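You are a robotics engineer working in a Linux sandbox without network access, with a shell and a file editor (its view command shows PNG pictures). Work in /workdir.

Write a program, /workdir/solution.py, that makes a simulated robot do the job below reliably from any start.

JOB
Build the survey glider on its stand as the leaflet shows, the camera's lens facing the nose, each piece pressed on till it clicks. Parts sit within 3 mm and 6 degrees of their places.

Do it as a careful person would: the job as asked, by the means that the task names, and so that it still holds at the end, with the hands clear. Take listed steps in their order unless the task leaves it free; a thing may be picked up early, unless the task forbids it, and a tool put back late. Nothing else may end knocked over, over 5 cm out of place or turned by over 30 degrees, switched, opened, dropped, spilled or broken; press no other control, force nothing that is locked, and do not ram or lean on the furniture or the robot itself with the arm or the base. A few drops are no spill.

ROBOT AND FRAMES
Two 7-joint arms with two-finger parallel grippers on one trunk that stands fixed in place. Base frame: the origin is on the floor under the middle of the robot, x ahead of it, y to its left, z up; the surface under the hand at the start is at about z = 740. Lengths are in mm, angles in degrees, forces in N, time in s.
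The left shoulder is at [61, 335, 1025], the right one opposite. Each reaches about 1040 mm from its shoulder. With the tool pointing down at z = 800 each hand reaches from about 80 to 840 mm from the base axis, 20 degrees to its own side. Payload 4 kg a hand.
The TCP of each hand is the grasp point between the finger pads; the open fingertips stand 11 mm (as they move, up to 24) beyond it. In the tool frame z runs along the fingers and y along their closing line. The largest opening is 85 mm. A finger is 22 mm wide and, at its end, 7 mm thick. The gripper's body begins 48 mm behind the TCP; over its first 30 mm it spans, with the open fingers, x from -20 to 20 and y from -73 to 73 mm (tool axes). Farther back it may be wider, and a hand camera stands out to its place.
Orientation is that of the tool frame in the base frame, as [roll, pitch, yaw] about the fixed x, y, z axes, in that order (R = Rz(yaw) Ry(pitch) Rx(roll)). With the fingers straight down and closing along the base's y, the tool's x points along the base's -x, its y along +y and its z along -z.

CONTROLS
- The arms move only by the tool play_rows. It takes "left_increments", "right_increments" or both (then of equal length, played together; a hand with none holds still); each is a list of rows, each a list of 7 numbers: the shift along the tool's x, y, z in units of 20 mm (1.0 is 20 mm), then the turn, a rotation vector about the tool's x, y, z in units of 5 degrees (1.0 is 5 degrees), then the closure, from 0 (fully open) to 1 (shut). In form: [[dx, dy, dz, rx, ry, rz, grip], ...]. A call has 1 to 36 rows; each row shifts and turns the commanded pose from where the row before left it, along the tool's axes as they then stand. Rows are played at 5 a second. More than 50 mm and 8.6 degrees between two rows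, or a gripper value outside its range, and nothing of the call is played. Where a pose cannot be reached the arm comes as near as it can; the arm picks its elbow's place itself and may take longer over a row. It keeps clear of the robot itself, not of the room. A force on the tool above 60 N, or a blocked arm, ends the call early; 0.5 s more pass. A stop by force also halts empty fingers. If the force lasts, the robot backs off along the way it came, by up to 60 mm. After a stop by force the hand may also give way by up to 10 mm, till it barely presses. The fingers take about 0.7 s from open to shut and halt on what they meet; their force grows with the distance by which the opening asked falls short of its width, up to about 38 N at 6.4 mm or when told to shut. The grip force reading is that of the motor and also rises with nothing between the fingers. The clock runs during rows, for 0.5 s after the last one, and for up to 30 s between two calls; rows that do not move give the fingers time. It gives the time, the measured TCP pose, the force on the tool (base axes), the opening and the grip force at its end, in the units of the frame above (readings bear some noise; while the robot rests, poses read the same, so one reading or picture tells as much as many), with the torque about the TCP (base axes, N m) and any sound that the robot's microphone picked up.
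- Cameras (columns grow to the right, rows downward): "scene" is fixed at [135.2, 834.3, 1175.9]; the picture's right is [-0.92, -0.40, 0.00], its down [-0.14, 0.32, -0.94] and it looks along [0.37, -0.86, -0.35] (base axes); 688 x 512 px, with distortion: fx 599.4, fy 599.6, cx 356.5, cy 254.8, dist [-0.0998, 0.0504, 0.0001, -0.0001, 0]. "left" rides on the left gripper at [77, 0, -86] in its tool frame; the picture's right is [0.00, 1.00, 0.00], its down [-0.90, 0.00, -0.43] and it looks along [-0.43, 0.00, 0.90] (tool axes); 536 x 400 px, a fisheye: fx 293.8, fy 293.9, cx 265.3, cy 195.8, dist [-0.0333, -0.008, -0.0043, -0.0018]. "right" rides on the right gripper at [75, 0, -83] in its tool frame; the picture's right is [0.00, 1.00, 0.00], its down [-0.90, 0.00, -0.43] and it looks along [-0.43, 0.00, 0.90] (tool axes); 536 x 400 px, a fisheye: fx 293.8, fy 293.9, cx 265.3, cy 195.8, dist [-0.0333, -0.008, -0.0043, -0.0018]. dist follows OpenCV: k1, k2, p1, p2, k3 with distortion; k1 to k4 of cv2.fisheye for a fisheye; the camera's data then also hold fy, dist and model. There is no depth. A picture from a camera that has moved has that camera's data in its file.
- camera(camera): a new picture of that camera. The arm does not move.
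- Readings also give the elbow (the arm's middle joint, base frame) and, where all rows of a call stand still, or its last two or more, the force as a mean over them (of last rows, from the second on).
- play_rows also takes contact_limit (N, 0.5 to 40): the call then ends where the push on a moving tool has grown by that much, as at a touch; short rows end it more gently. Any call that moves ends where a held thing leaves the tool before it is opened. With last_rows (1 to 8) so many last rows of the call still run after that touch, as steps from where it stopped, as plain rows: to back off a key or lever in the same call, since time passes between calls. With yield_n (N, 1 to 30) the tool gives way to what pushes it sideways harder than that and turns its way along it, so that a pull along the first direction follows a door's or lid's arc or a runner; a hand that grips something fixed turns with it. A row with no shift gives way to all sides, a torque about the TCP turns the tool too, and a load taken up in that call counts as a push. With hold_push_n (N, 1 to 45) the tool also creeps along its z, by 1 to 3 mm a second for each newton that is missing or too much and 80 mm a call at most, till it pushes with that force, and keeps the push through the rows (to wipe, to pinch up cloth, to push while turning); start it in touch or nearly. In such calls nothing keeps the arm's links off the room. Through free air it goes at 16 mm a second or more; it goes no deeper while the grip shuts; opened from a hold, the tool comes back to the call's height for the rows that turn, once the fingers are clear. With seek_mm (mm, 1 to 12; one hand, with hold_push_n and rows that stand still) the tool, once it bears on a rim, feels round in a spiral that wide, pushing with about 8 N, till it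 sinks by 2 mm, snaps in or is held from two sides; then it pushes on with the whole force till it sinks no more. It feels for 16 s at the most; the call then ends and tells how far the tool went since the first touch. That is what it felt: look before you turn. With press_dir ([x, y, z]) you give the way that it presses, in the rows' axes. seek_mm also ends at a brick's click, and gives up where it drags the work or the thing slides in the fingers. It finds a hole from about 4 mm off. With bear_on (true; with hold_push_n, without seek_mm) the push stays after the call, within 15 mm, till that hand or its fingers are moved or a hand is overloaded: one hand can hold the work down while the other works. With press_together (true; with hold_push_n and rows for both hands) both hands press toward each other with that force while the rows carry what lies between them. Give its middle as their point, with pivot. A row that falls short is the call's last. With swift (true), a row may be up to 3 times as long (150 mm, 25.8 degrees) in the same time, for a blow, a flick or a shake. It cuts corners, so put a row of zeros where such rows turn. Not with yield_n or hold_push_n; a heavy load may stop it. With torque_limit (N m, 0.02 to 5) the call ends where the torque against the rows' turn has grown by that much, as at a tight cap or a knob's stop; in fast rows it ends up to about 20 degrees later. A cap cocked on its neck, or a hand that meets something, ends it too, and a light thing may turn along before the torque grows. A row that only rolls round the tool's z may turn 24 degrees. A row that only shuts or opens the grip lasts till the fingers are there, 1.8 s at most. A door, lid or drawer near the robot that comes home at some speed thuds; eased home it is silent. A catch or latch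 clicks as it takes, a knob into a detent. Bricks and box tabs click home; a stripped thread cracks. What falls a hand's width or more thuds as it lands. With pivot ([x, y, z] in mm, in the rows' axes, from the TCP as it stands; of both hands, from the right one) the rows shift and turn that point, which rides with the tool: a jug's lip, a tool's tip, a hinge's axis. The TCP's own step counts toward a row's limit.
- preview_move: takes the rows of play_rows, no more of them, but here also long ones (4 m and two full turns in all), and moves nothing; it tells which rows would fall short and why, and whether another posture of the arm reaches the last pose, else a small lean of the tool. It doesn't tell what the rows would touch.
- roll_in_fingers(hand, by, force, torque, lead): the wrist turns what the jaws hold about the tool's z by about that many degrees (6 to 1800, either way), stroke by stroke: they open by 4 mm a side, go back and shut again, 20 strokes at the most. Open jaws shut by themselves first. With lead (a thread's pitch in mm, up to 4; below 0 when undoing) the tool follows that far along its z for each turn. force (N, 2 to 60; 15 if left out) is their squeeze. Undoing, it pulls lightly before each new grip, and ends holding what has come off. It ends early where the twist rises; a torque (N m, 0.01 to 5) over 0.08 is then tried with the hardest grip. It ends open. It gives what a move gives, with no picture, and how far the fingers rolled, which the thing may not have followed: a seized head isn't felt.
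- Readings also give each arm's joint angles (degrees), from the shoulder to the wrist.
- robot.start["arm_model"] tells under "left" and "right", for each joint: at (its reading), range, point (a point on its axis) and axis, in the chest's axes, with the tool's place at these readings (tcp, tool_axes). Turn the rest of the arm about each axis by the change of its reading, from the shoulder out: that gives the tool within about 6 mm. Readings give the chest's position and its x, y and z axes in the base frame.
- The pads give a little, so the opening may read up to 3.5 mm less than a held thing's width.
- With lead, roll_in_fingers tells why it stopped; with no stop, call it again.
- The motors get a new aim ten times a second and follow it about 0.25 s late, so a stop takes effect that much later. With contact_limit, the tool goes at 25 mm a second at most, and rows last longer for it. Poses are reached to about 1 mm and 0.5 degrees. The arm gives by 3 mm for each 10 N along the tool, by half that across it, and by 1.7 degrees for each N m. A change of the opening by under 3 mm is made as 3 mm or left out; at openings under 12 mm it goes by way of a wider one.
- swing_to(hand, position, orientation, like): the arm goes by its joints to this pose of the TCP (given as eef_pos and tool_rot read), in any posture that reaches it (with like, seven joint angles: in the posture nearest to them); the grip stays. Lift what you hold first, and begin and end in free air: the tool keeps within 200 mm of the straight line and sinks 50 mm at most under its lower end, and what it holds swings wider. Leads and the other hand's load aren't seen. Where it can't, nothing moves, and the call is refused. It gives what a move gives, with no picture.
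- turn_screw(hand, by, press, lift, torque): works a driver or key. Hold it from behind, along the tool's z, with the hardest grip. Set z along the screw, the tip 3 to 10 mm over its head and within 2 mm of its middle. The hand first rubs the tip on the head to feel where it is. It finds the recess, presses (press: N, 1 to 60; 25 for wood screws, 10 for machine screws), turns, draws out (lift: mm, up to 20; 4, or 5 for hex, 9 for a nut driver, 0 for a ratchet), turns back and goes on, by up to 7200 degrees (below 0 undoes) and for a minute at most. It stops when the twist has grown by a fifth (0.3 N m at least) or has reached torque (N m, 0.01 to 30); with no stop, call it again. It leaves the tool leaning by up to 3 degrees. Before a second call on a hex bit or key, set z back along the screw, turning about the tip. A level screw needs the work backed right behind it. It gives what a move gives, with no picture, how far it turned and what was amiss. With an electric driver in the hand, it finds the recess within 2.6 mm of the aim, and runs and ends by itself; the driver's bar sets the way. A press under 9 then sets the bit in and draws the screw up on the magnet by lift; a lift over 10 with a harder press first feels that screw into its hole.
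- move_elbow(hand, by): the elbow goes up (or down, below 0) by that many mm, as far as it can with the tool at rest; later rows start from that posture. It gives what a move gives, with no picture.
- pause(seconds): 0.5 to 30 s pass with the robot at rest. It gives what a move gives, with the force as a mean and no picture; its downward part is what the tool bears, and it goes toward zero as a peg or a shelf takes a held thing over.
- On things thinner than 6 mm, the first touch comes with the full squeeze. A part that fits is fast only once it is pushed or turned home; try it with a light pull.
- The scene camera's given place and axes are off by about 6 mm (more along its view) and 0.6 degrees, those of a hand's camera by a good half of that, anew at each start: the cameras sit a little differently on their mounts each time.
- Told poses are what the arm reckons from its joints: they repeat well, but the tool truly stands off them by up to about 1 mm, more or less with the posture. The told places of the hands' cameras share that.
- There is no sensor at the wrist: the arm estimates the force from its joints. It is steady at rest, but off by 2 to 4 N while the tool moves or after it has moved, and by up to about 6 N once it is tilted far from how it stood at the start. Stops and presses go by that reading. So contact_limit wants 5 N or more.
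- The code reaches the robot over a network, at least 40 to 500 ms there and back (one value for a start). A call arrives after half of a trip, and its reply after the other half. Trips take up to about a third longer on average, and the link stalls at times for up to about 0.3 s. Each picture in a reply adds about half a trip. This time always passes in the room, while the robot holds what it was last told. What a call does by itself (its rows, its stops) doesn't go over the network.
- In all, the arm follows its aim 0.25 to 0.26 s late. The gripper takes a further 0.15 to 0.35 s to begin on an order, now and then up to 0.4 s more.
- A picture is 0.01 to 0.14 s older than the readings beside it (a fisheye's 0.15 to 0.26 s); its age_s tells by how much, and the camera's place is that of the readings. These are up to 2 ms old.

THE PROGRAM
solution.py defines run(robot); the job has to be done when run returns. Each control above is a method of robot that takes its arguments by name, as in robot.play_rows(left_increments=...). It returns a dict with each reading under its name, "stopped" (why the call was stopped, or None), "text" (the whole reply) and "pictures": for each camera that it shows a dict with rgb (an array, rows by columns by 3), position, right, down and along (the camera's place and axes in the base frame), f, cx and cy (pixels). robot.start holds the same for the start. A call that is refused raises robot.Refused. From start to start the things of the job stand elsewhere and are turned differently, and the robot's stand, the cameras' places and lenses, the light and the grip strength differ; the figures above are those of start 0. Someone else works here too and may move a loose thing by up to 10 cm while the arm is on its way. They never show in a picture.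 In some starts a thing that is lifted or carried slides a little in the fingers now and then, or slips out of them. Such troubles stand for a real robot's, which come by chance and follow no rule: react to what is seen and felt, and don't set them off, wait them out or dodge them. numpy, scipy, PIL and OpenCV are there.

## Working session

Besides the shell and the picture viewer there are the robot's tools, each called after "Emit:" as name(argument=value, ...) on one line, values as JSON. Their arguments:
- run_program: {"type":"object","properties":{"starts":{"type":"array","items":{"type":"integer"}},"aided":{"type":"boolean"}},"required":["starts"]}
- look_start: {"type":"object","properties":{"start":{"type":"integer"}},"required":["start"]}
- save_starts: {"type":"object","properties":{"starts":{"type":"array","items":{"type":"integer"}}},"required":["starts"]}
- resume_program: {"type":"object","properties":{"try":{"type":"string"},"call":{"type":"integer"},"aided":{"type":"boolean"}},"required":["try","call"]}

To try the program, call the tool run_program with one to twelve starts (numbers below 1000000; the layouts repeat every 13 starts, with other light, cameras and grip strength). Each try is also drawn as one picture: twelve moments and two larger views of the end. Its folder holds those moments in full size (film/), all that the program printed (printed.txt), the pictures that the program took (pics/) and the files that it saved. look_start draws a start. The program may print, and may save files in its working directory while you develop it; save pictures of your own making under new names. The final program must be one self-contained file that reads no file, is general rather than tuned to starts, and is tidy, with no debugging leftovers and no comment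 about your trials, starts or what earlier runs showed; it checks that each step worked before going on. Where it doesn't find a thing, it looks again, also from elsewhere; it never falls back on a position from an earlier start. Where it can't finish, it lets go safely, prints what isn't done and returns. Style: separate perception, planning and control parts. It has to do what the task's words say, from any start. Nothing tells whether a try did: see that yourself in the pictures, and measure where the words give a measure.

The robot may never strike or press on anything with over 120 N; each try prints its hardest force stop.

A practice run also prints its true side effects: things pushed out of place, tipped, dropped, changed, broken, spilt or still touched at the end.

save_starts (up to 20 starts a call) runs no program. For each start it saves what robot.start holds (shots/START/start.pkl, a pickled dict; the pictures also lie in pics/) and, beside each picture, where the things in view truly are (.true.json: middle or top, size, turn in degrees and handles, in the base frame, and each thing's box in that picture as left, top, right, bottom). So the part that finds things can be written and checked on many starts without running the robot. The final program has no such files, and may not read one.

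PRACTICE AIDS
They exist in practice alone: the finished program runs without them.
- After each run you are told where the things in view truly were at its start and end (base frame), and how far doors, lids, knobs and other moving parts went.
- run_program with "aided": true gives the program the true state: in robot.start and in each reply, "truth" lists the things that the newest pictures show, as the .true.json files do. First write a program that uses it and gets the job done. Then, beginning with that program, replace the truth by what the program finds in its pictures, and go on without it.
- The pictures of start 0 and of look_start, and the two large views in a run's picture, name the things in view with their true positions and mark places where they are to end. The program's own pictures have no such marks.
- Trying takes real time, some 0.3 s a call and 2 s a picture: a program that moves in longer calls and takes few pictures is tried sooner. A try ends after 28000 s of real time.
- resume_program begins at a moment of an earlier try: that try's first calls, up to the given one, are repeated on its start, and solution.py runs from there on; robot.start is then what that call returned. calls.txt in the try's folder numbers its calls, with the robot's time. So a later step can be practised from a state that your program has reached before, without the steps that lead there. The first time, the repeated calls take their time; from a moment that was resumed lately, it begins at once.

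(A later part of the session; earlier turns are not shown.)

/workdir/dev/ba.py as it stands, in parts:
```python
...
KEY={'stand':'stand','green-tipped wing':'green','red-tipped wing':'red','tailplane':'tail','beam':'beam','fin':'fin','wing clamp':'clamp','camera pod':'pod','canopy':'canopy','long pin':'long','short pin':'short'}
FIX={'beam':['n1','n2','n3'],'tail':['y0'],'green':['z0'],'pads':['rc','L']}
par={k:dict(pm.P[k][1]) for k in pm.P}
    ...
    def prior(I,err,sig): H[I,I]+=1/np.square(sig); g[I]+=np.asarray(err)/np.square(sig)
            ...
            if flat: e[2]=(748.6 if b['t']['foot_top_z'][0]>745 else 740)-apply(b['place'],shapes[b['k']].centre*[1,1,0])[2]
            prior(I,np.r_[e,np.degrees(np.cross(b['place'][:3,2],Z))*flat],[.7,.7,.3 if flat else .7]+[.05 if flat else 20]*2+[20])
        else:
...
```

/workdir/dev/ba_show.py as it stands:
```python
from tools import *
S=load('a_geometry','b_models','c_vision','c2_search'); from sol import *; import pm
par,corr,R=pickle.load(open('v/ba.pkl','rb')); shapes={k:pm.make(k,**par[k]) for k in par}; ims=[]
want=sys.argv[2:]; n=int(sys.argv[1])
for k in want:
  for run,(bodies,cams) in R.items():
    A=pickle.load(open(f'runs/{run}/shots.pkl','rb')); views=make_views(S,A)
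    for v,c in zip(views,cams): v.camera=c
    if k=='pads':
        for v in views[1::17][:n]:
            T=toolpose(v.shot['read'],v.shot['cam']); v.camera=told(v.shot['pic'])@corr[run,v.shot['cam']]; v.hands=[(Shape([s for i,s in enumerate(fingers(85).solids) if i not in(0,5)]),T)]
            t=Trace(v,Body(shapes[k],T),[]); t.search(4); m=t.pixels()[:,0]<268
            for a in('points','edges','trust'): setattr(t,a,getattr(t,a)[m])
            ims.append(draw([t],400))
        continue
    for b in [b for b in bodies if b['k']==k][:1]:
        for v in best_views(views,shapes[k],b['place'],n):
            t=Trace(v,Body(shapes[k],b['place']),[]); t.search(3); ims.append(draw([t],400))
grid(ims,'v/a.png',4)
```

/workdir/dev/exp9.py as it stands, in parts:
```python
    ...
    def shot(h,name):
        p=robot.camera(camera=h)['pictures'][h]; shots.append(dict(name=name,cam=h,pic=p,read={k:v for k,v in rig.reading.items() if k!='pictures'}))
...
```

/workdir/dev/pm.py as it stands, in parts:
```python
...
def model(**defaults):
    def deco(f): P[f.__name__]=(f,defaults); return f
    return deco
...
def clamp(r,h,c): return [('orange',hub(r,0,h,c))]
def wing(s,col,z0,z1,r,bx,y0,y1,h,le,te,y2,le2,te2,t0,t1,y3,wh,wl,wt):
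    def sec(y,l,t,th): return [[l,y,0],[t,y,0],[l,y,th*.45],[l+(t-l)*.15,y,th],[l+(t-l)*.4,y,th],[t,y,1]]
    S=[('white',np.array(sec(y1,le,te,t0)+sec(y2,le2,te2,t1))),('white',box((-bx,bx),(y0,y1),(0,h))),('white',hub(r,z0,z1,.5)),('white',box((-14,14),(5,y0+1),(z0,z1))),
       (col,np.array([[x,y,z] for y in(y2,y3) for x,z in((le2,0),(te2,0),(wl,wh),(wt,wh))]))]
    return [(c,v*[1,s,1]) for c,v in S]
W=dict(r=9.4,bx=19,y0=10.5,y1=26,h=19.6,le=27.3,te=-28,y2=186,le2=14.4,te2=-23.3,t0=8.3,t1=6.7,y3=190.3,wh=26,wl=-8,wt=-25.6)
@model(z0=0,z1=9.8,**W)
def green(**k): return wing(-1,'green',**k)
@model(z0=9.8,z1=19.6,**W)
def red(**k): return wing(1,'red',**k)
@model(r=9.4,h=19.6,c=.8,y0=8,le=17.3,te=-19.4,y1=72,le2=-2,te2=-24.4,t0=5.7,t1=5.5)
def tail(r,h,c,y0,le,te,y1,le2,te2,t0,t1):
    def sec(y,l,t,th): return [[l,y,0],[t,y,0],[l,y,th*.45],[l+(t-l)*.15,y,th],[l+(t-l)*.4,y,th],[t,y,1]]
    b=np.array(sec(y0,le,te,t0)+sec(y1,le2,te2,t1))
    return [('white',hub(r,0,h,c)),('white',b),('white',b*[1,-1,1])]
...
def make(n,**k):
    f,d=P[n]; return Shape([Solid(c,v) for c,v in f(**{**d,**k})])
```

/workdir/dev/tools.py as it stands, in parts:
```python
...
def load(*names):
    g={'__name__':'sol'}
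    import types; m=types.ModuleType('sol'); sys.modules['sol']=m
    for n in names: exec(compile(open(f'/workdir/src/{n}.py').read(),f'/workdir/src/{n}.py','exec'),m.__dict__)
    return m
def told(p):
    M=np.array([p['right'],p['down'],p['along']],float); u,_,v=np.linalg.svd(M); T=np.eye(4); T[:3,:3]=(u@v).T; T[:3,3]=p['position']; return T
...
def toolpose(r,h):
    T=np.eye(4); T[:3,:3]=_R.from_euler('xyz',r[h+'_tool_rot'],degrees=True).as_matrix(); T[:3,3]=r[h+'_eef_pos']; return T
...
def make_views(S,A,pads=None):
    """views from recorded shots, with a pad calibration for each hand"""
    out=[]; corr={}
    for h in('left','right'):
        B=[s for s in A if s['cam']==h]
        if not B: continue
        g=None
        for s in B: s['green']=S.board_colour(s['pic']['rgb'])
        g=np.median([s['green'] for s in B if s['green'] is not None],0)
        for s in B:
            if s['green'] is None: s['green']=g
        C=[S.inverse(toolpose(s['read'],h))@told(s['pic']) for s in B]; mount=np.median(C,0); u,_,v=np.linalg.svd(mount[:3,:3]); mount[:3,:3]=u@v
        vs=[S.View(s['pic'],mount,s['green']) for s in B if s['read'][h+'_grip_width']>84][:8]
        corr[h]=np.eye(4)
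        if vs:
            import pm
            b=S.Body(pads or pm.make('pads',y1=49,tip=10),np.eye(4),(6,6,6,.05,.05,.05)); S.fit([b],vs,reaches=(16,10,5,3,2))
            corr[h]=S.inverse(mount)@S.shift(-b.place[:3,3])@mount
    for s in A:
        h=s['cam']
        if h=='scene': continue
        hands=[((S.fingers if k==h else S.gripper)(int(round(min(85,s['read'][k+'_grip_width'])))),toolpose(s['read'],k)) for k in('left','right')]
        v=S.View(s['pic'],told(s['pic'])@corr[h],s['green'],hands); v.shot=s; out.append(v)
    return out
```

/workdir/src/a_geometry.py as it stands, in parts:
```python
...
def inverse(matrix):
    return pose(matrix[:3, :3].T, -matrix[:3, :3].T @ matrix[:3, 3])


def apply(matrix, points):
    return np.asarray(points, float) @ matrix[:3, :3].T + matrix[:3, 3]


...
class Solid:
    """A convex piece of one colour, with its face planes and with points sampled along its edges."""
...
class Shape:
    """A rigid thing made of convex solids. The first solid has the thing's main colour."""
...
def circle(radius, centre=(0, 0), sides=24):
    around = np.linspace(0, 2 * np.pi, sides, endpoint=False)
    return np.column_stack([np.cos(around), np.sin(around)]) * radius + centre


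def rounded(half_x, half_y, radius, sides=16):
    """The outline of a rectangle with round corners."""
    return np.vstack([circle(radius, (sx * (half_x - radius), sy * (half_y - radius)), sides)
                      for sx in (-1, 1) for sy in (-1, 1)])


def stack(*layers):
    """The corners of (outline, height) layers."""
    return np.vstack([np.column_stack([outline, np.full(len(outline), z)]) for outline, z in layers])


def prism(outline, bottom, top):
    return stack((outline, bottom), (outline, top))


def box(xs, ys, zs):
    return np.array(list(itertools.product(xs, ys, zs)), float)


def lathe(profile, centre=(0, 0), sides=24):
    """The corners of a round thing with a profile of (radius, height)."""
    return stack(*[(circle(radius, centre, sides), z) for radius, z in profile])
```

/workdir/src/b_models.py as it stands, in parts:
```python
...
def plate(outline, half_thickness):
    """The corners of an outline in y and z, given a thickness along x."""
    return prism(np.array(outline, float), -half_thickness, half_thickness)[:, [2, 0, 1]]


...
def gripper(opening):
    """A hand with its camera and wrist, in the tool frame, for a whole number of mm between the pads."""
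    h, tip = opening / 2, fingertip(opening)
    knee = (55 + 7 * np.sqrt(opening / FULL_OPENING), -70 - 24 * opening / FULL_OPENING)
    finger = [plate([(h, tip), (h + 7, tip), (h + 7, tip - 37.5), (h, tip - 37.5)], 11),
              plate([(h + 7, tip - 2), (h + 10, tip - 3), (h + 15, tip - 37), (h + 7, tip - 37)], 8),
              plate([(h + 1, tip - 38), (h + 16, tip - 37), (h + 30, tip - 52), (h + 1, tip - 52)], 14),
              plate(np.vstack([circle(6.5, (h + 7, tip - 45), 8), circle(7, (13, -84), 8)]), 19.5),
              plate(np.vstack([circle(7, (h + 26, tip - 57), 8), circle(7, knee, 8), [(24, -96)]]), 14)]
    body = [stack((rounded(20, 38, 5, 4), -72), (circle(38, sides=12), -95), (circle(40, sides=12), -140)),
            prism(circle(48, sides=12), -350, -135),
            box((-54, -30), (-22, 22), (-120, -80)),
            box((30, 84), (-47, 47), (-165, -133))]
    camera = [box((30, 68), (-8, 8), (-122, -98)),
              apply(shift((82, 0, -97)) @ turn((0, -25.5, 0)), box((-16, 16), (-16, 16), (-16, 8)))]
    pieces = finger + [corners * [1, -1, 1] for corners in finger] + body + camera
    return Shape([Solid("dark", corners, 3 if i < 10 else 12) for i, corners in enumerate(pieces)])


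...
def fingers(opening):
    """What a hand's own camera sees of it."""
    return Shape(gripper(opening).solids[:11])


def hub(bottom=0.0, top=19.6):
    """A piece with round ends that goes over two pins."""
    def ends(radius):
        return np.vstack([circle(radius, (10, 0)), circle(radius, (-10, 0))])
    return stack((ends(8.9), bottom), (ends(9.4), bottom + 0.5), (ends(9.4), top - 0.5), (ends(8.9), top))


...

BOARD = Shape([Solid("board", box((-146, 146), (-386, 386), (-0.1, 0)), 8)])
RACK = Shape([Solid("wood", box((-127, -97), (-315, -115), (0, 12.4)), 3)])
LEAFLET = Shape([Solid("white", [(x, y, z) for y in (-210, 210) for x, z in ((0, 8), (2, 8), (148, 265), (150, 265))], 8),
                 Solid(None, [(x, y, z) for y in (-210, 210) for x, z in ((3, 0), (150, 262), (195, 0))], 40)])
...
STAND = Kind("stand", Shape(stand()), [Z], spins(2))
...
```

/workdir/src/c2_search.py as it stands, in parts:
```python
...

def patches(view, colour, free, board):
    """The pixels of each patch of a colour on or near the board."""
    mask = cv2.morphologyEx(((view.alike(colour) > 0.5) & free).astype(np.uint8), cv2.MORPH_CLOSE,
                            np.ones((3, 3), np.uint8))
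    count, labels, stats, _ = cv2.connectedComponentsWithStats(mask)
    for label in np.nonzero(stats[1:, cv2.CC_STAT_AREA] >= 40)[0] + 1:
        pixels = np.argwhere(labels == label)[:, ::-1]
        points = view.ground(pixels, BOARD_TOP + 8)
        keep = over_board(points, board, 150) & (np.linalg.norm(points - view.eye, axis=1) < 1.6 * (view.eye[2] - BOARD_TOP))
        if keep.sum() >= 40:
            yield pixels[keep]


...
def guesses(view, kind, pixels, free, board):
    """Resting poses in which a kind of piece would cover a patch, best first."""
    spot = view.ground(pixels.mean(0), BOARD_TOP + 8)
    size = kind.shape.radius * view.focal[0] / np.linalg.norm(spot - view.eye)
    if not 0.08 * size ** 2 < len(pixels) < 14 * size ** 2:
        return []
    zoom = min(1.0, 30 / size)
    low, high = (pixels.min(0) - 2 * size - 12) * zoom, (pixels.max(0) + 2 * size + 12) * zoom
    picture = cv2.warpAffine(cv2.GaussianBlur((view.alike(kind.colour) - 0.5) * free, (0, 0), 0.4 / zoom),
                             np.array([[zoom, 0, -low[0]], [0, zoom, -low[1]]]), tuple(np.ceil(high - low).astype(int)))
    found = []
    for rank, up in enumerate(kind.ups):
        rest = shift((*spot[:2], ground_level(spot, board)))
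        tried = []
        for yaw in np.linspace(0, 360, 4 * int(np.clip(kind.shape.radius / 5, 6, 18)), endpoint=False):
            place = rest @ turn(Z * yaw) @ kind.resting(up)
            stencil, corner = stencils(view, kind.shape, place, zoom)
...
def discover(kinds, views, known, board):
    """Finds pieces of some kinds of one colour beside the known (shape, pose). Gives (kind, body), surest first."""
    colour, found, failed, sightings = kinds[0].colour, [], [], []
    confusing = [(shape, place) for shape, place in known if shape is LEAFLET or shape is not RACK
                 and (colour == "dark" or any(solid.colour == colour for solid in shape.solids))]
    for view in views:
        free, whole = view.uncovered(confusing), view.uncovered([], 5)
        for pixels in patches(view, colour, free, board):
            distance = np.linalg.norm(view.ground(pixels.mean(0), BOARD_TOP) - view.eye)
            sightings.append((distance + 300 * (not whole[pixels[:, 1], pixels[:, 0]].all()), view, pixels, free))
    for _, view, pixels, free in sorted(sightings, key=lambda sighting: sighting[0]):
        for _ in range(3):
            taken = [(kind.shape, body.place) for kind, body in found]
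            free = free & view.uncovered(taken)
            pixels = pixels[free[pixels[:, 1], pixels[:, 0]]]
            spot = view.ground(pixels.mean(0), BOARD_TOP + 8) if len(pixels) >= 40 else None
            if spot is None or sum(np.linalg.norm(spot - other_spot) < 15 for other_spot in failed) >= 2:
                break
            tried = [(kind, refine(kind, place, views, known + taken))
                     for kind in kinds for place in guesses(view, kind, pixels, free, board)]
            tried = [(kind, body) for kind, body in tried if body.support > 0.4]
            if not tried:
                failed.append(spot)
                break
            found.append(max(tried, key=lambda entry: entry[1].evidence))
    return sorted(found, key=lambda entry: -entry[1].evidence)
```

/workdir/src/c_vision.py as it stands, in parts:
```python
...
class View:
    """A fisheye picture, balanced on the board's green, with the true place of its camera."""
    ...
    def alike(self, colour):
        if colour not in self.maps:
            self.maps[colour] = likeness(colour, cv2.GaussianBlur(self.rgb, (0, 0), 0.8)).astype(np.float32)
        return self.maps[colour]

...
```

View /workdir/v/a.png

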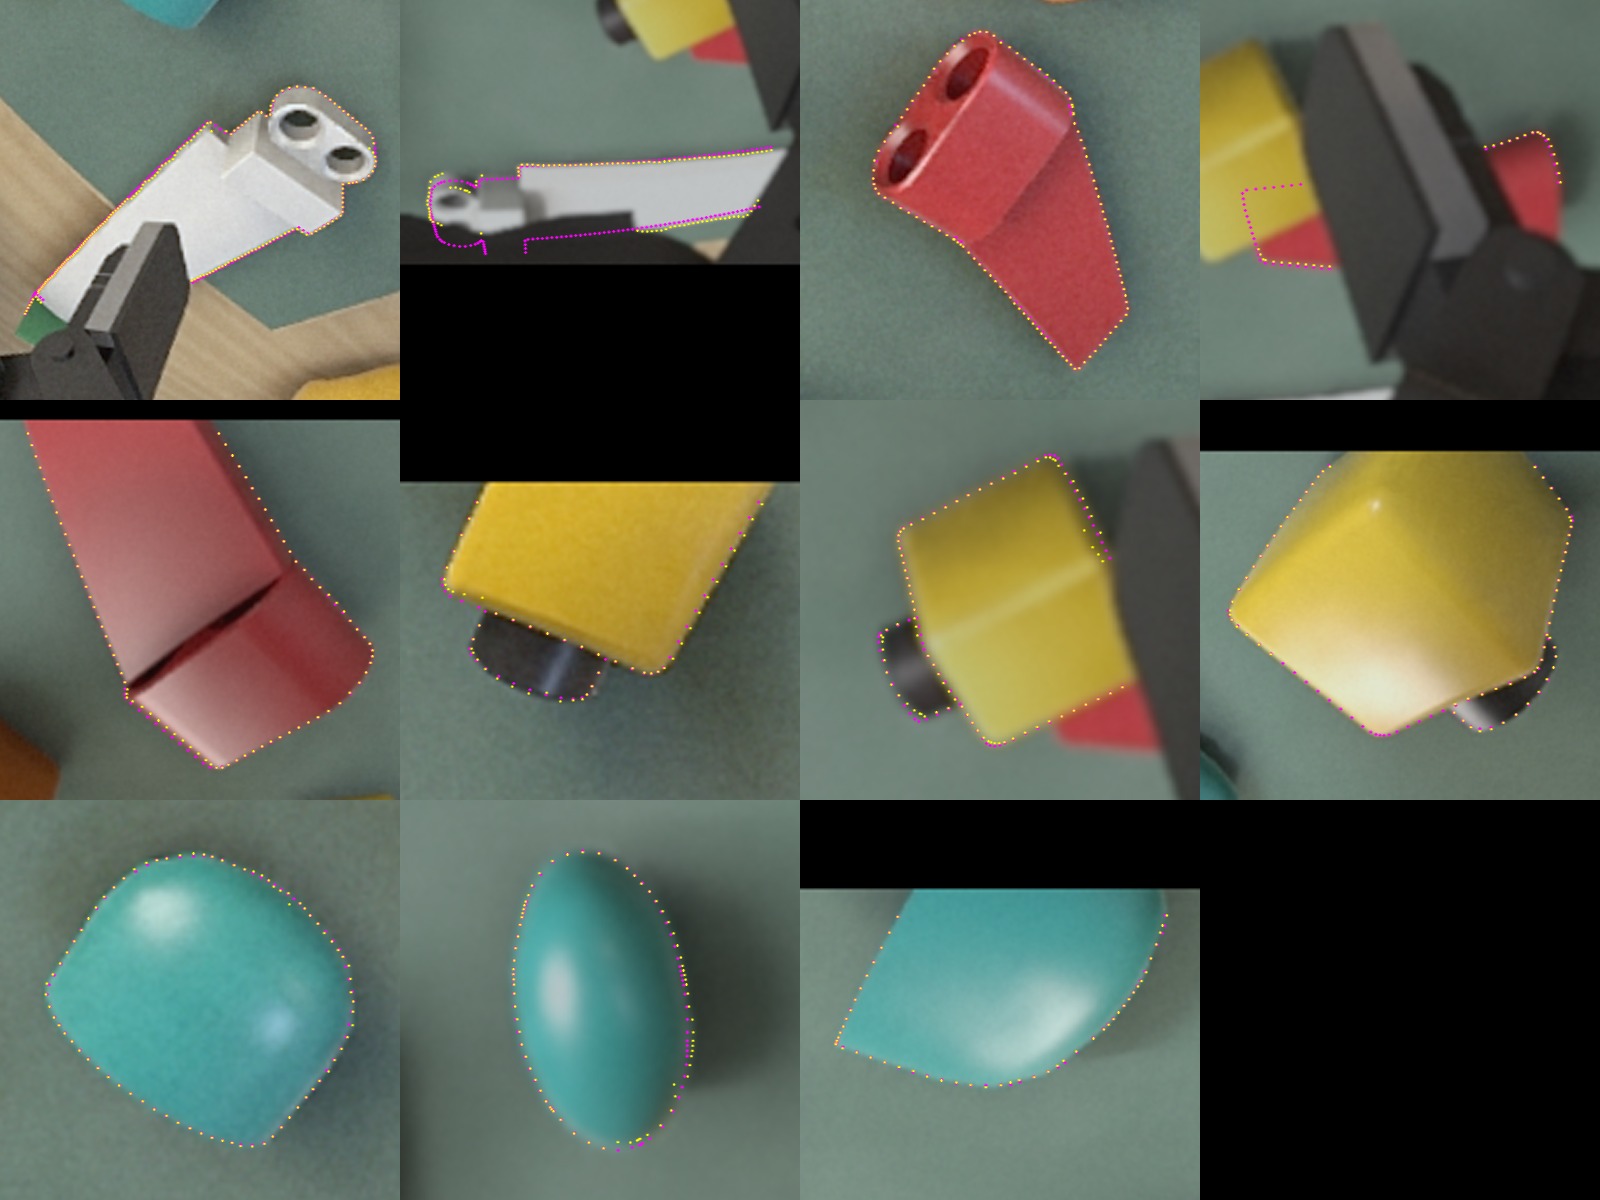

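```bash
cd /workdir; export OMP_NUM_THREADS=1; python3 - <<'E'
s=open('src/b_models.py').read()
s=s.replace("stack((rounded(20, 38, 5, 4), -72), (circle(38, sides=12), -95)","stack((rounded(28, 32, 5, 4), -72), (circle(38, sides=12), -92)")
open('src/b_models.py','w').write(s)
s=open('dev/ba.py').read()
s=s.replace("prior(I,np.r_[e,np.degrees(np.cross(b['place'][:3,2],Z))*flat],[.7,.7,.3 if flat else .7]+[.05 if flat else 20]*2+[20])",
"""dy=(b['t']['yaw']-np.degrees(np.arctan2(b['place'][1,0],b['place'][0,0]))+45)%90-45; fl=flat and b['k'] not in('long','short')
            prior(I,np.r_[e,np.degrees(np.cross(b['place'][:3,2],Z))*flat+Z*dy*fl],[.7,.7,.3 if flat else .7]+[.05 if flat else 20]*2+[.2 if fl else 20])""")
open('dev/ba.py','w').write(s)
E
python3 dev/ba.py | sed 's/np.float64//g' | tail -18 | grep -v red; python3 dev/ba_show.py 1 beam long short clamp
```

```text
beam {'r': 9.31, 'h': 18.81, 'nose': 129.59, 'n1': 110, 'n2': 120, 'w2': 6.77, 'n3': 126, 'w3': 4.42, 'ring': 8.97}
stand {'hx': 121.55, 'hy': 37.22, 'rc': 8.6, 't': 8.84, 'rp': 8.66, 'sh': 49.43}
long {'r': 5.91, 'L': 59.3, 'rc': 7.26, 'zc': 19.74, 'tc': 1.58, 'c': 0.36}
short {'r': 5.79, 'L': 39.1, 'rc': 7.31, 'tc': 1.63, 'c': 0.13}
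clamp {'r': 9.2, 'h': 19.15, 'c': 0.07}
green {'z0': 0, 'z1': 9.14, 'r': 9.41, 'bx': 19.07, 'y0': 10.08, 'y1': 25.45, 'h': 18.39, 'le': 27.03, 'te': -27.91, 'y2': 186.23, 'le2': 12.32, 'te2': -25.35, 't0': 8.33, 't1': 6.94, 'y3': 190.38, 'wh': 25.69, 'wl': -9.78, 'wt': -27.63}
tail {'r': 9.4, 'h': 17.46, 'c': 0.49, 'y0': 8, 'le': 17.23, 'te': -19.48, 'y1': 72.54, 'le2': -2.21, 'te2': -24.55, 't0': 4.29, 't1': 5.6}
fin {'r': 9.26, 'h': 20.94, 'le': 17.88, 'te': -19.04, 'H': 69.66, 'le2': -10.24, 'te2': -29.9, 't': 2.66}
pod {'hx': 13.96, 'hy': 12.88, 'h': 28.65, 'rl': 7.58, 'xl': 21.46, 'zl': 17.82, 'c': 1.09}
canopy {'a': 19.6, 'b': 11.57, 'h': 28.73, 's1': 1.01, 's2': 0.97, 's3': 0.85, 's4': 0.62, 's5': 0.28}
pads {'hx': 10.02, 'y0': 42.48, 'y1': 49.65, 'tip': 10.94, 'L': 37.5, 'rc': 0.6}
('004_start0', 'right') [  2.79   0.39 -10.97] [0.34 0.03 0.19] slack [0.49 0.32 0.41]
('008_start20', 'left') [ 1.79 -4.41  0.33] [-0.01  0.35  0.16] slack [0.14 0.11 0.1 ]
('008_start20', 'right') [-0.74 -3.    4.04] [0.21 0.06 0.  ] slack [0.42 0.31 0.25]
('008_start15', 'left') [ 0.72  0.34 -0.47] [ 0.29  0.06 -0.3 ] slack [0.46 0.21 0.28]
('008_start15', 'right') [ 1.9  -0.22  1.67] [ 0.11  0.6  -0.22] slack [0.5  0.34 0.25]
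```

View /workdir/v/a.png

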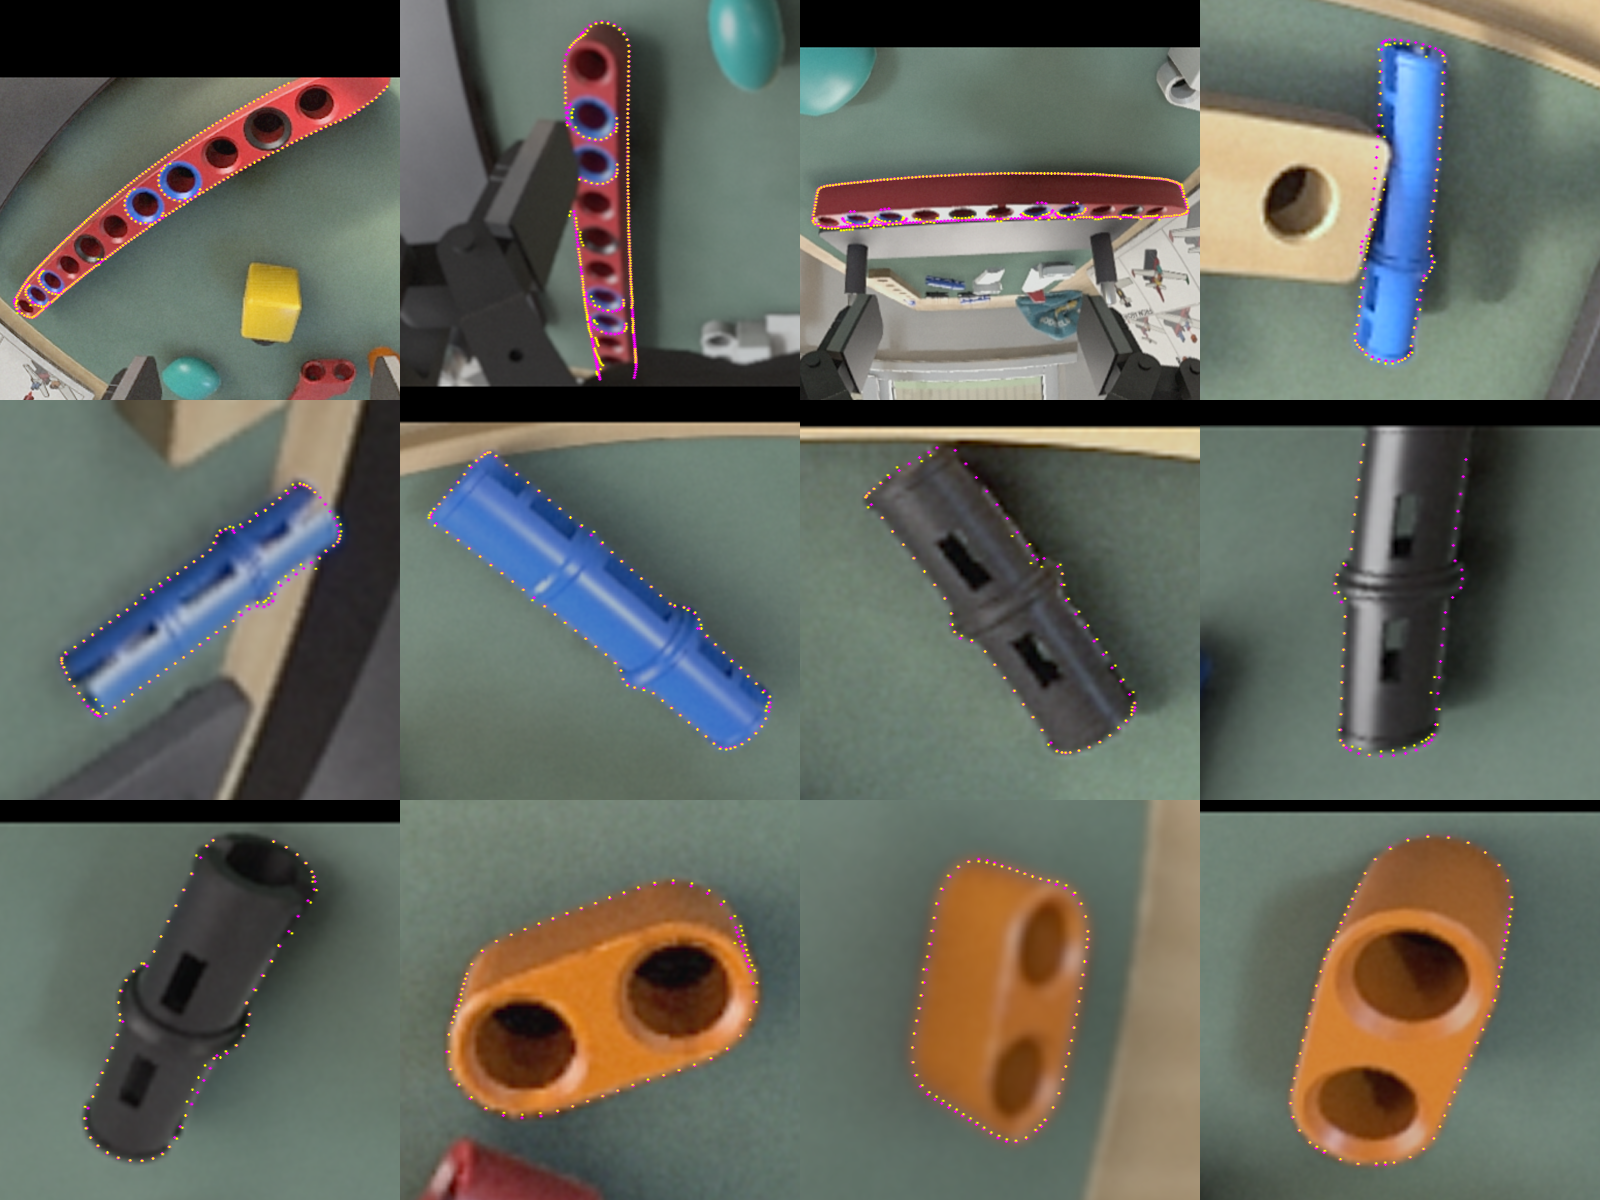

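```bash
cd /workdir; export OMP_NUM_THREADS=1; python3 - <<'E'
s=open('dev/pm.py').read()
s=s.replace("@model(r=9.4,h=19.6,c=.8,y0=8,","@model(zb=1.5,dih=0,r=9.4,h=19.2,c=.4,y0=8,").replace("def tail(r,h,c,","def tail(zb,dih,r,h,c,").replace("b=np.array(sec(y0,le,te,t0)+sec(y1,le2,te2,t1))","b=np.array(sec(y0,le,te,t0)+sec(y1,le2,te2,t1))+[0,0,zb]; b[6:,2]+=dih")
s=s.replace("def wing(s,col,z0,","def wing(s,col,zb,z0,").replace("np.array(sec(y1,le,te,t0)+sec(y2,le2,te2,t1))),('white',box((-bx","np.array(sec(y1,le,te,t0)+sec(y2,le2,te2,t1))+[0,0,zb]),('white',box((-bx").replace("W=dict(r=9.4,bx=19,y0=10.5,y1=26,h=19.6,","W=dict(zb=0.5,r=9.4,bx=19,y0=10.2,y1=25.5,h=19.2,").replace("le2=14.4,te2=-23.3","le2=12.3,te2=-25.3").replace("wl=-8,wt=-25.6","wl=-9.8,wt=-27.6").replace("z0=9.8,z1=19.6","z0=9.8,z1=19.2").replace("z0=0,z1=9.8","z0=0,z1=9.4")
open('dev/pm.py','w').write(s)
s=open('dev/ba.py').read()
s=s.replace("'tail':['y0'],'green':['z0'],","'tail':['y0','h','c'],'green':['z0','h'],'red':['z1','h'],")
open('dev/ba.py','w').write(s)
E
python3 dev/ba.py | sed 's/np.float64//g' | tail -18 | grep -E "^(9|green|red|tail)"; python3 - <<'E'
import pickle,numpy as np
par,corr,R=pickle.load(open('v/ba.pkl','rb'))
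for r,(B,_) in R.items(): print(r,[(b['k'],round(b['place'][2,3],1)) for b in B if b['t']['tilt']<1])
E
```

```text
9 {'stand': (0.68), 'red': (0.84), 'tail': (0.83), 'long': (0.81), 'short': (0.8), 'pads': (0.54), 'beam': (0.78), 'pod': (0.81), 'fin': (0.9), 'clamp': (0.86), 'canopy': (0.81), 'green': (0.72)}
green {'z0': 0, 'z1': 9.72, 'zb': 2.37, 'r': 9.32, 'bx': 18.96, 'y0': 9.99, 'y1': 25.68, 'h': 19.2, 'le': 26.95, 'te': -27.74, 'y2': 186.07, 'le2': 11.97, 'te2': -25.35, 't0': 6.58, 't1': 5.07, 'y3': 190.25, 'wh': 26.64, 'wl': -10.15, 'wt': -28.71}
red {'z0': 9.3, 'z1': 19.2, 'zb': 2.37, 'r': 9.32, 'bx': 18.96, 'y0': 9.99, 'y1': 25.68, 'h': 19.2, 'le': 26.95, 'te': -27.74, 'y2': 186.07, 'le2': 11.97, 'te2': -25.35, 't0': 6.58, 't1': 5.07, 'y3': 190.25, 'wh': 26.64, 'wl': -10.15, 'wt': -28.71}
tail {'zb': 2.57, 'dih': -0.19, 'r': 9.41, 'h': 19.2, 'c': 0.4, 'y0': 8, 'le': 17.42, 'te': -19.11, 'y1': 72.3, 'le2': -2.03, 'te2': -24.26, 't0': 1.99, 't1': 4.98}
004_start0 [('stand', np.float64(749.1)), ('green', np.float64(748.4)), ('red', np.float64(748.7)), ('tail', np.float64(748.8)), ('beam', np.float64(748.5)), ('clamp', np.float64(748.4)), ('pod', np.float64(749.1))]
008_start20 [('stand', np.float64(749.0)), ('green', np.float64(748.6)), ('red', np.float64(748.7)), ('tail', np.float64(748.8)), ('beam', np.float64(748.6)), ('clamp', np.float64(748.6)), ('pod', np.float64(748.8)), ('canopy', np.float64(748.6))]
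008_start15 [('stand', np.float64(749.1)), ('red', np.float64(748.7)), ('tail', np.float64(748.6)), ('beam', np.float64(748.5)), ('clamp', np.float64(748.6)), ('pod', np.float64(749.3))]
```

```bash
cd /workdir; export OMP_NUM_THREADS=1; python3 - <<'E'
s=open('src/b_models.py').read()
i=s.index('def hub('); j=s.index('BOARD = Shape')
s=s[:i]+'''PADS = Shape([Solid("dark", box((-10, 10), (side * 42.5, side * 49.6), (-26.6, 10.9))) for side in (-1, 1)])


def hub(bottom=0.0, top=19.2):
    """A piece with round ends that goes over two pins."""
    return prism(np.vstack([circle(9.3, (10, 0)), circle(9.3, (-10, 0))]), bottom, top)


def aerofoil(y, front, back, top):
    chord = back - front
    return [(front, y, 2.4), (front, y, 0.55 * top + 0.5), (front + 0.15 * chord, y, top), (front + 0.4 * chord, y, top),
            (back, y, 3.4), (back, y, 2.4), (front + 0.35 * chord, y, 0)]


def pin(colour, length):
    shaft = lathe([(5.6, 0.2), (5.9, 0.6), (5.9, length - 0.6), (5.6, length - 0.2)])
    return [Solid(colour, shaft), Solid(colour, lathe([(5.9, 17.4), (7.3, 19), (7.3, 20.6), (5.9, 22.2)]))]


def wing(side, tip_colour, lug):
    tip = [(x, y, z) for y in (186.1, 190.3) for x, z in ((12, 0), (-25.3, 0), (-10.1, 26.6), (-28.3, 26.6))]
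    pieces = [("white", aerofoil(25.7, 27, -27.8, 9) + aerofoil(186.1, 12, -25.3, 7.4)),
              ("white", box((-19, 19), (10, 25.7), (0, 19.2))), ("white", hub(*lug)),
              ("white", box((-14, 14), (5, 11), lug)), (tip_colour, tip)]
    return [Solid(colour, np.multiply(corners, [1, side, 1])) for colour, corners in pieces]


def beam():
    nose = [(x, y * side) for x, y in ((110, 9.3), (120, 6.8), (126, 4.4), (129.6, 0.8)) for side in (-1, 1)]
    rings = [Solid("blue", prism(circle(8.9, (x, 0)), 18, 19.1)) for x in (40, 20, -60, -80)]
    return [Solid("red", prism(np.vstack([circle(9.3, (-100, 0)), nose]), 0, 19)), *rings]


def stand():
    posts = [Solid("grey", prism(circle(8.7, (x, 0)), 9, 49.8)) for x in (-100, 100)]
    pegs = [Solid(None, lathe([(6, 49.8), (6, 66), (4.5, 67.6)], (x, 0))) for x in (-100, 100)]
    return [Solid("grey", prism(rounded(121.6, 37.2, 8.6), 0.4, 9.2), 3), *posts, *pegs]


def tailplane():
    blade = np.array(aerofoil(8, 17.4, -19.1, 7) + aerofoil(72.3, -2, -24.3, 7))
    return [Solid("white", hub()), Solid("white", blade), Solid("white", blade * [1, -1, 1])]


def fin():
    blade = [(x, y, z) for y in (-2.7, 2.7) for x, z in ((18.6, 19.2), (-18.7, 19.2), (-10.2, 69.7), (-29.9, 69.7))]
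    return [Solid("red", hub(0, 20)), Solid("red", blade)]


def canopy():
    layers = ((1, 0), (1, 10), (0.97, 17.8), (0.85, 23), (0.62, 26.7), (0.28, 28.7))
    return [Solid("teal", stack(*[(circle(size, sides=32) * [19.6, 11.6], z) for size, z in layers]))]


def pod():
    body = stack((rounded(14, 12.9, 2), 0.4), (rounded(14, 12.9, 2), 28), (rounded(12.9, 11.8, 2), 29.1))
    return [Solid("yellow", body), Solid("dark", plate(circle(7.6, (0, 18.2)), 3.75) + [17.75, 0, 0]),
            Solid("dark", prism(circle(6.5), 0.35, 1))]


'''+s[j:]
open('src/b_models.py','w').write(s)
s=open('dev/tools.py').read()
s=s.replace("vs=[S.View(s['pic'],mount,s['green']) for s in B","vs=[S.View(s['pic'],mount,s['green'],[(S.Shape([x for i,x in enumerate(S.fingers(85).solids) if i not in(0,5)]),np.eye(4))]) for s in B")
s=s.replace("pads or pm.make('pads',y1=49,tip=10)","S.PADS").replace("reaches=(16,10,5,3,2)","reaches=(20,12,6,3,2)")
open('dev/tools.py','w').write(s)
s=open('src/c2_search.py').read()
s=s.replace('''cv2.MORPH_CLOSE,
                            np.ones((3, 3), np.uint8))''','''cv2.MORPH_CLOSE,
                            np.ones((13, 13) if colour == "red" else (3, 3), np.uint8))''')
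s=s.replace("if shape is LEAFLET or shape is not RACK\n","if shape in (LEAFLET, STAND.shape) or shape is not RACK\n")
s=s.replace("cv2.GaussianBlur((view.alike(kind.colour) - 0.5) * free, (0, 0), 0.4 / zoom)","cv2.GaussianBlur((filled(view, kind.colour) - 0.5) * free, (0, 0), 0.4 / zoom)")
s=s.replace('''def patches(view''','''def filled(view, colour):
    """The likeness of a view's pixels to a colour, with the beam's holes and rings filled in."""
    size = 15 if colour == "red" else 3
    return cv2.morphologyEx(view.alike(colour), cv2.MORPH_CLOSE, cv2.getStructuringElement(cv2.MORPH_ELLIPSE, (size,) * 2))


def patches(view''')
i=s.index("    mask = cv2.morphologyEx(((view.alike(colour) > 0.5)"); j=s.index("    count, labels")
s=s[:i]+"    mask = ((filled(view, colour) > 0.5) & free).astype(np.uint8)\n"+s[j:]
open('src/c2_search.py','w').write(s)
E
cat > dev/cal2.py <<'E'
from tools import *
S=load('a_geometry','b_models','c_vision','c2_search'); from sol import *
par,corr,R=pickle.load(open('v/ba.pkl','rb'))
for run in R:
    A=pickle.load(open(f'runs/{run}/shots.pkl','rb')); views=make_views(S,A)
    for h in('left','right'):
        for v in [v for v in views if v.shot['cam']==h][:1]:
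            T=toolpose(v.shot['read'],h); c=inverse(T)@told(v.shot['pic'])@corr[run,h]; m=inverse(T)@v.camera
            print(run,h,[(apply(m@inverse(c),p)-p).round(2) for p in([0,0,20],[0,0,80])])
E
python3 dev/cal2.py; python3 dev/det1.py 5 2 | cut -c1-420
```

```text
004_start0 right [array([0.56, 0.14, 0.15]), array([0.3 , 0.08, 0.15])]
008_start20 left [array([-0.15, -0.42,  0.48]), array([ 0.08, -0.87,  0.48])]
008_start20 right [array([0.01, 0.  , 0.47]), array([-0.16, -0.02,  0.47])]
008_start15 left [array([-0.63,  0.47,  0.25]), array([-0.92,  0.56,  0.25])]
008_start15 right [array([ 0.11, -0.17,  0.32]), array([ 0.05, -0.63,  0.32])]
5 board [450.1 -59.2 748.6] -0.2 leaf [631. -61. 740.] -2.7 [([450.0, -60.0, 750.0], -90.0)] 1.2
   9.0  | stand [ 1.1  0.9 -0.3] 0.63 525 
   12.9  | green- [ 1.8 -1.2 -2.5] 0.87 765 | red-ti [-1.7  1.   2.4] 0.66 531 | tailpl [ 0.4  0.7 -1.4] 0.70 340 
   2.3  | beam [ 0.7 -1.5  0. ] 0.63 652 | fin [ 1.4 -1.9 -1.8] 0.90 315 
   0.6  | wing c [ 1.  -1.7 -0.9] 0.86 133 
   4.2  | camera [ 0.9 -1.4 -1.8] 0.87 255 
   4.1  | canopy [ 0.8 -1.1 -2.1] 0.76 140 
   1.3  | long p [ 1.1  0.2 -0.5] 0.62 115 | long p [0.7 3.5 0.8] 0.82 115 | long p [0.2 3.6 2.3] 0.71 109 | long p [-1.5  2.6 -4.2] 0.68 66 
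   5.5  | short  [0.9 1.3 1.8] 0.75 120 | short  [-2.3  3.3 -1.8] 0.58 49 
2 board [647.8  -9.9 748.6] -0.0 leaf [817. -17. 740.] -0.8 [([650.0, -10.0, 750.0], -90.0)] 1.1
   9.3  | stand [-1.7 -0.3 -3.9] 0.68 436 
   23.3  | red-ti [-2.3  0.4 -2.2] 0.90 767 | green- [-2.1 -1.5 -3.8] 0.84 578 | tailpl [-1.3  0.7 -2.7] 0.91 489 
   2.4  | beam [-1.6 -1.2 -2.6] 0.71 655 | fin [-2.8 -0.4  0.2] 0.73 208 
   0.7  | wing c [-1.6 -0.6 -2.4] 0.84 146 
   3.2  | camera [-1.3 -1.  -2.9] 0.78 165 
   2.4  | canopy [-2.1 -0.5 -3. ] 0.86 165 
   1.3  | long p [-1.9  0.8 -1.2] 0.86 208 | long p [-2.6  0.7 -1.5] 0.85 203 | long p [-2.5 -0.4 -3.1] 0.88 201 | long p [-2.5  0.5  1.6] 0.77 162 
   5.9  | short  [-1.7  0.4 -1.5] 0.81 136 | short  [-2.5 -0.2 -1. ] 0.83 116 | short  EXTRA [-4.4  0.3 12.2] 0.41 13 
```

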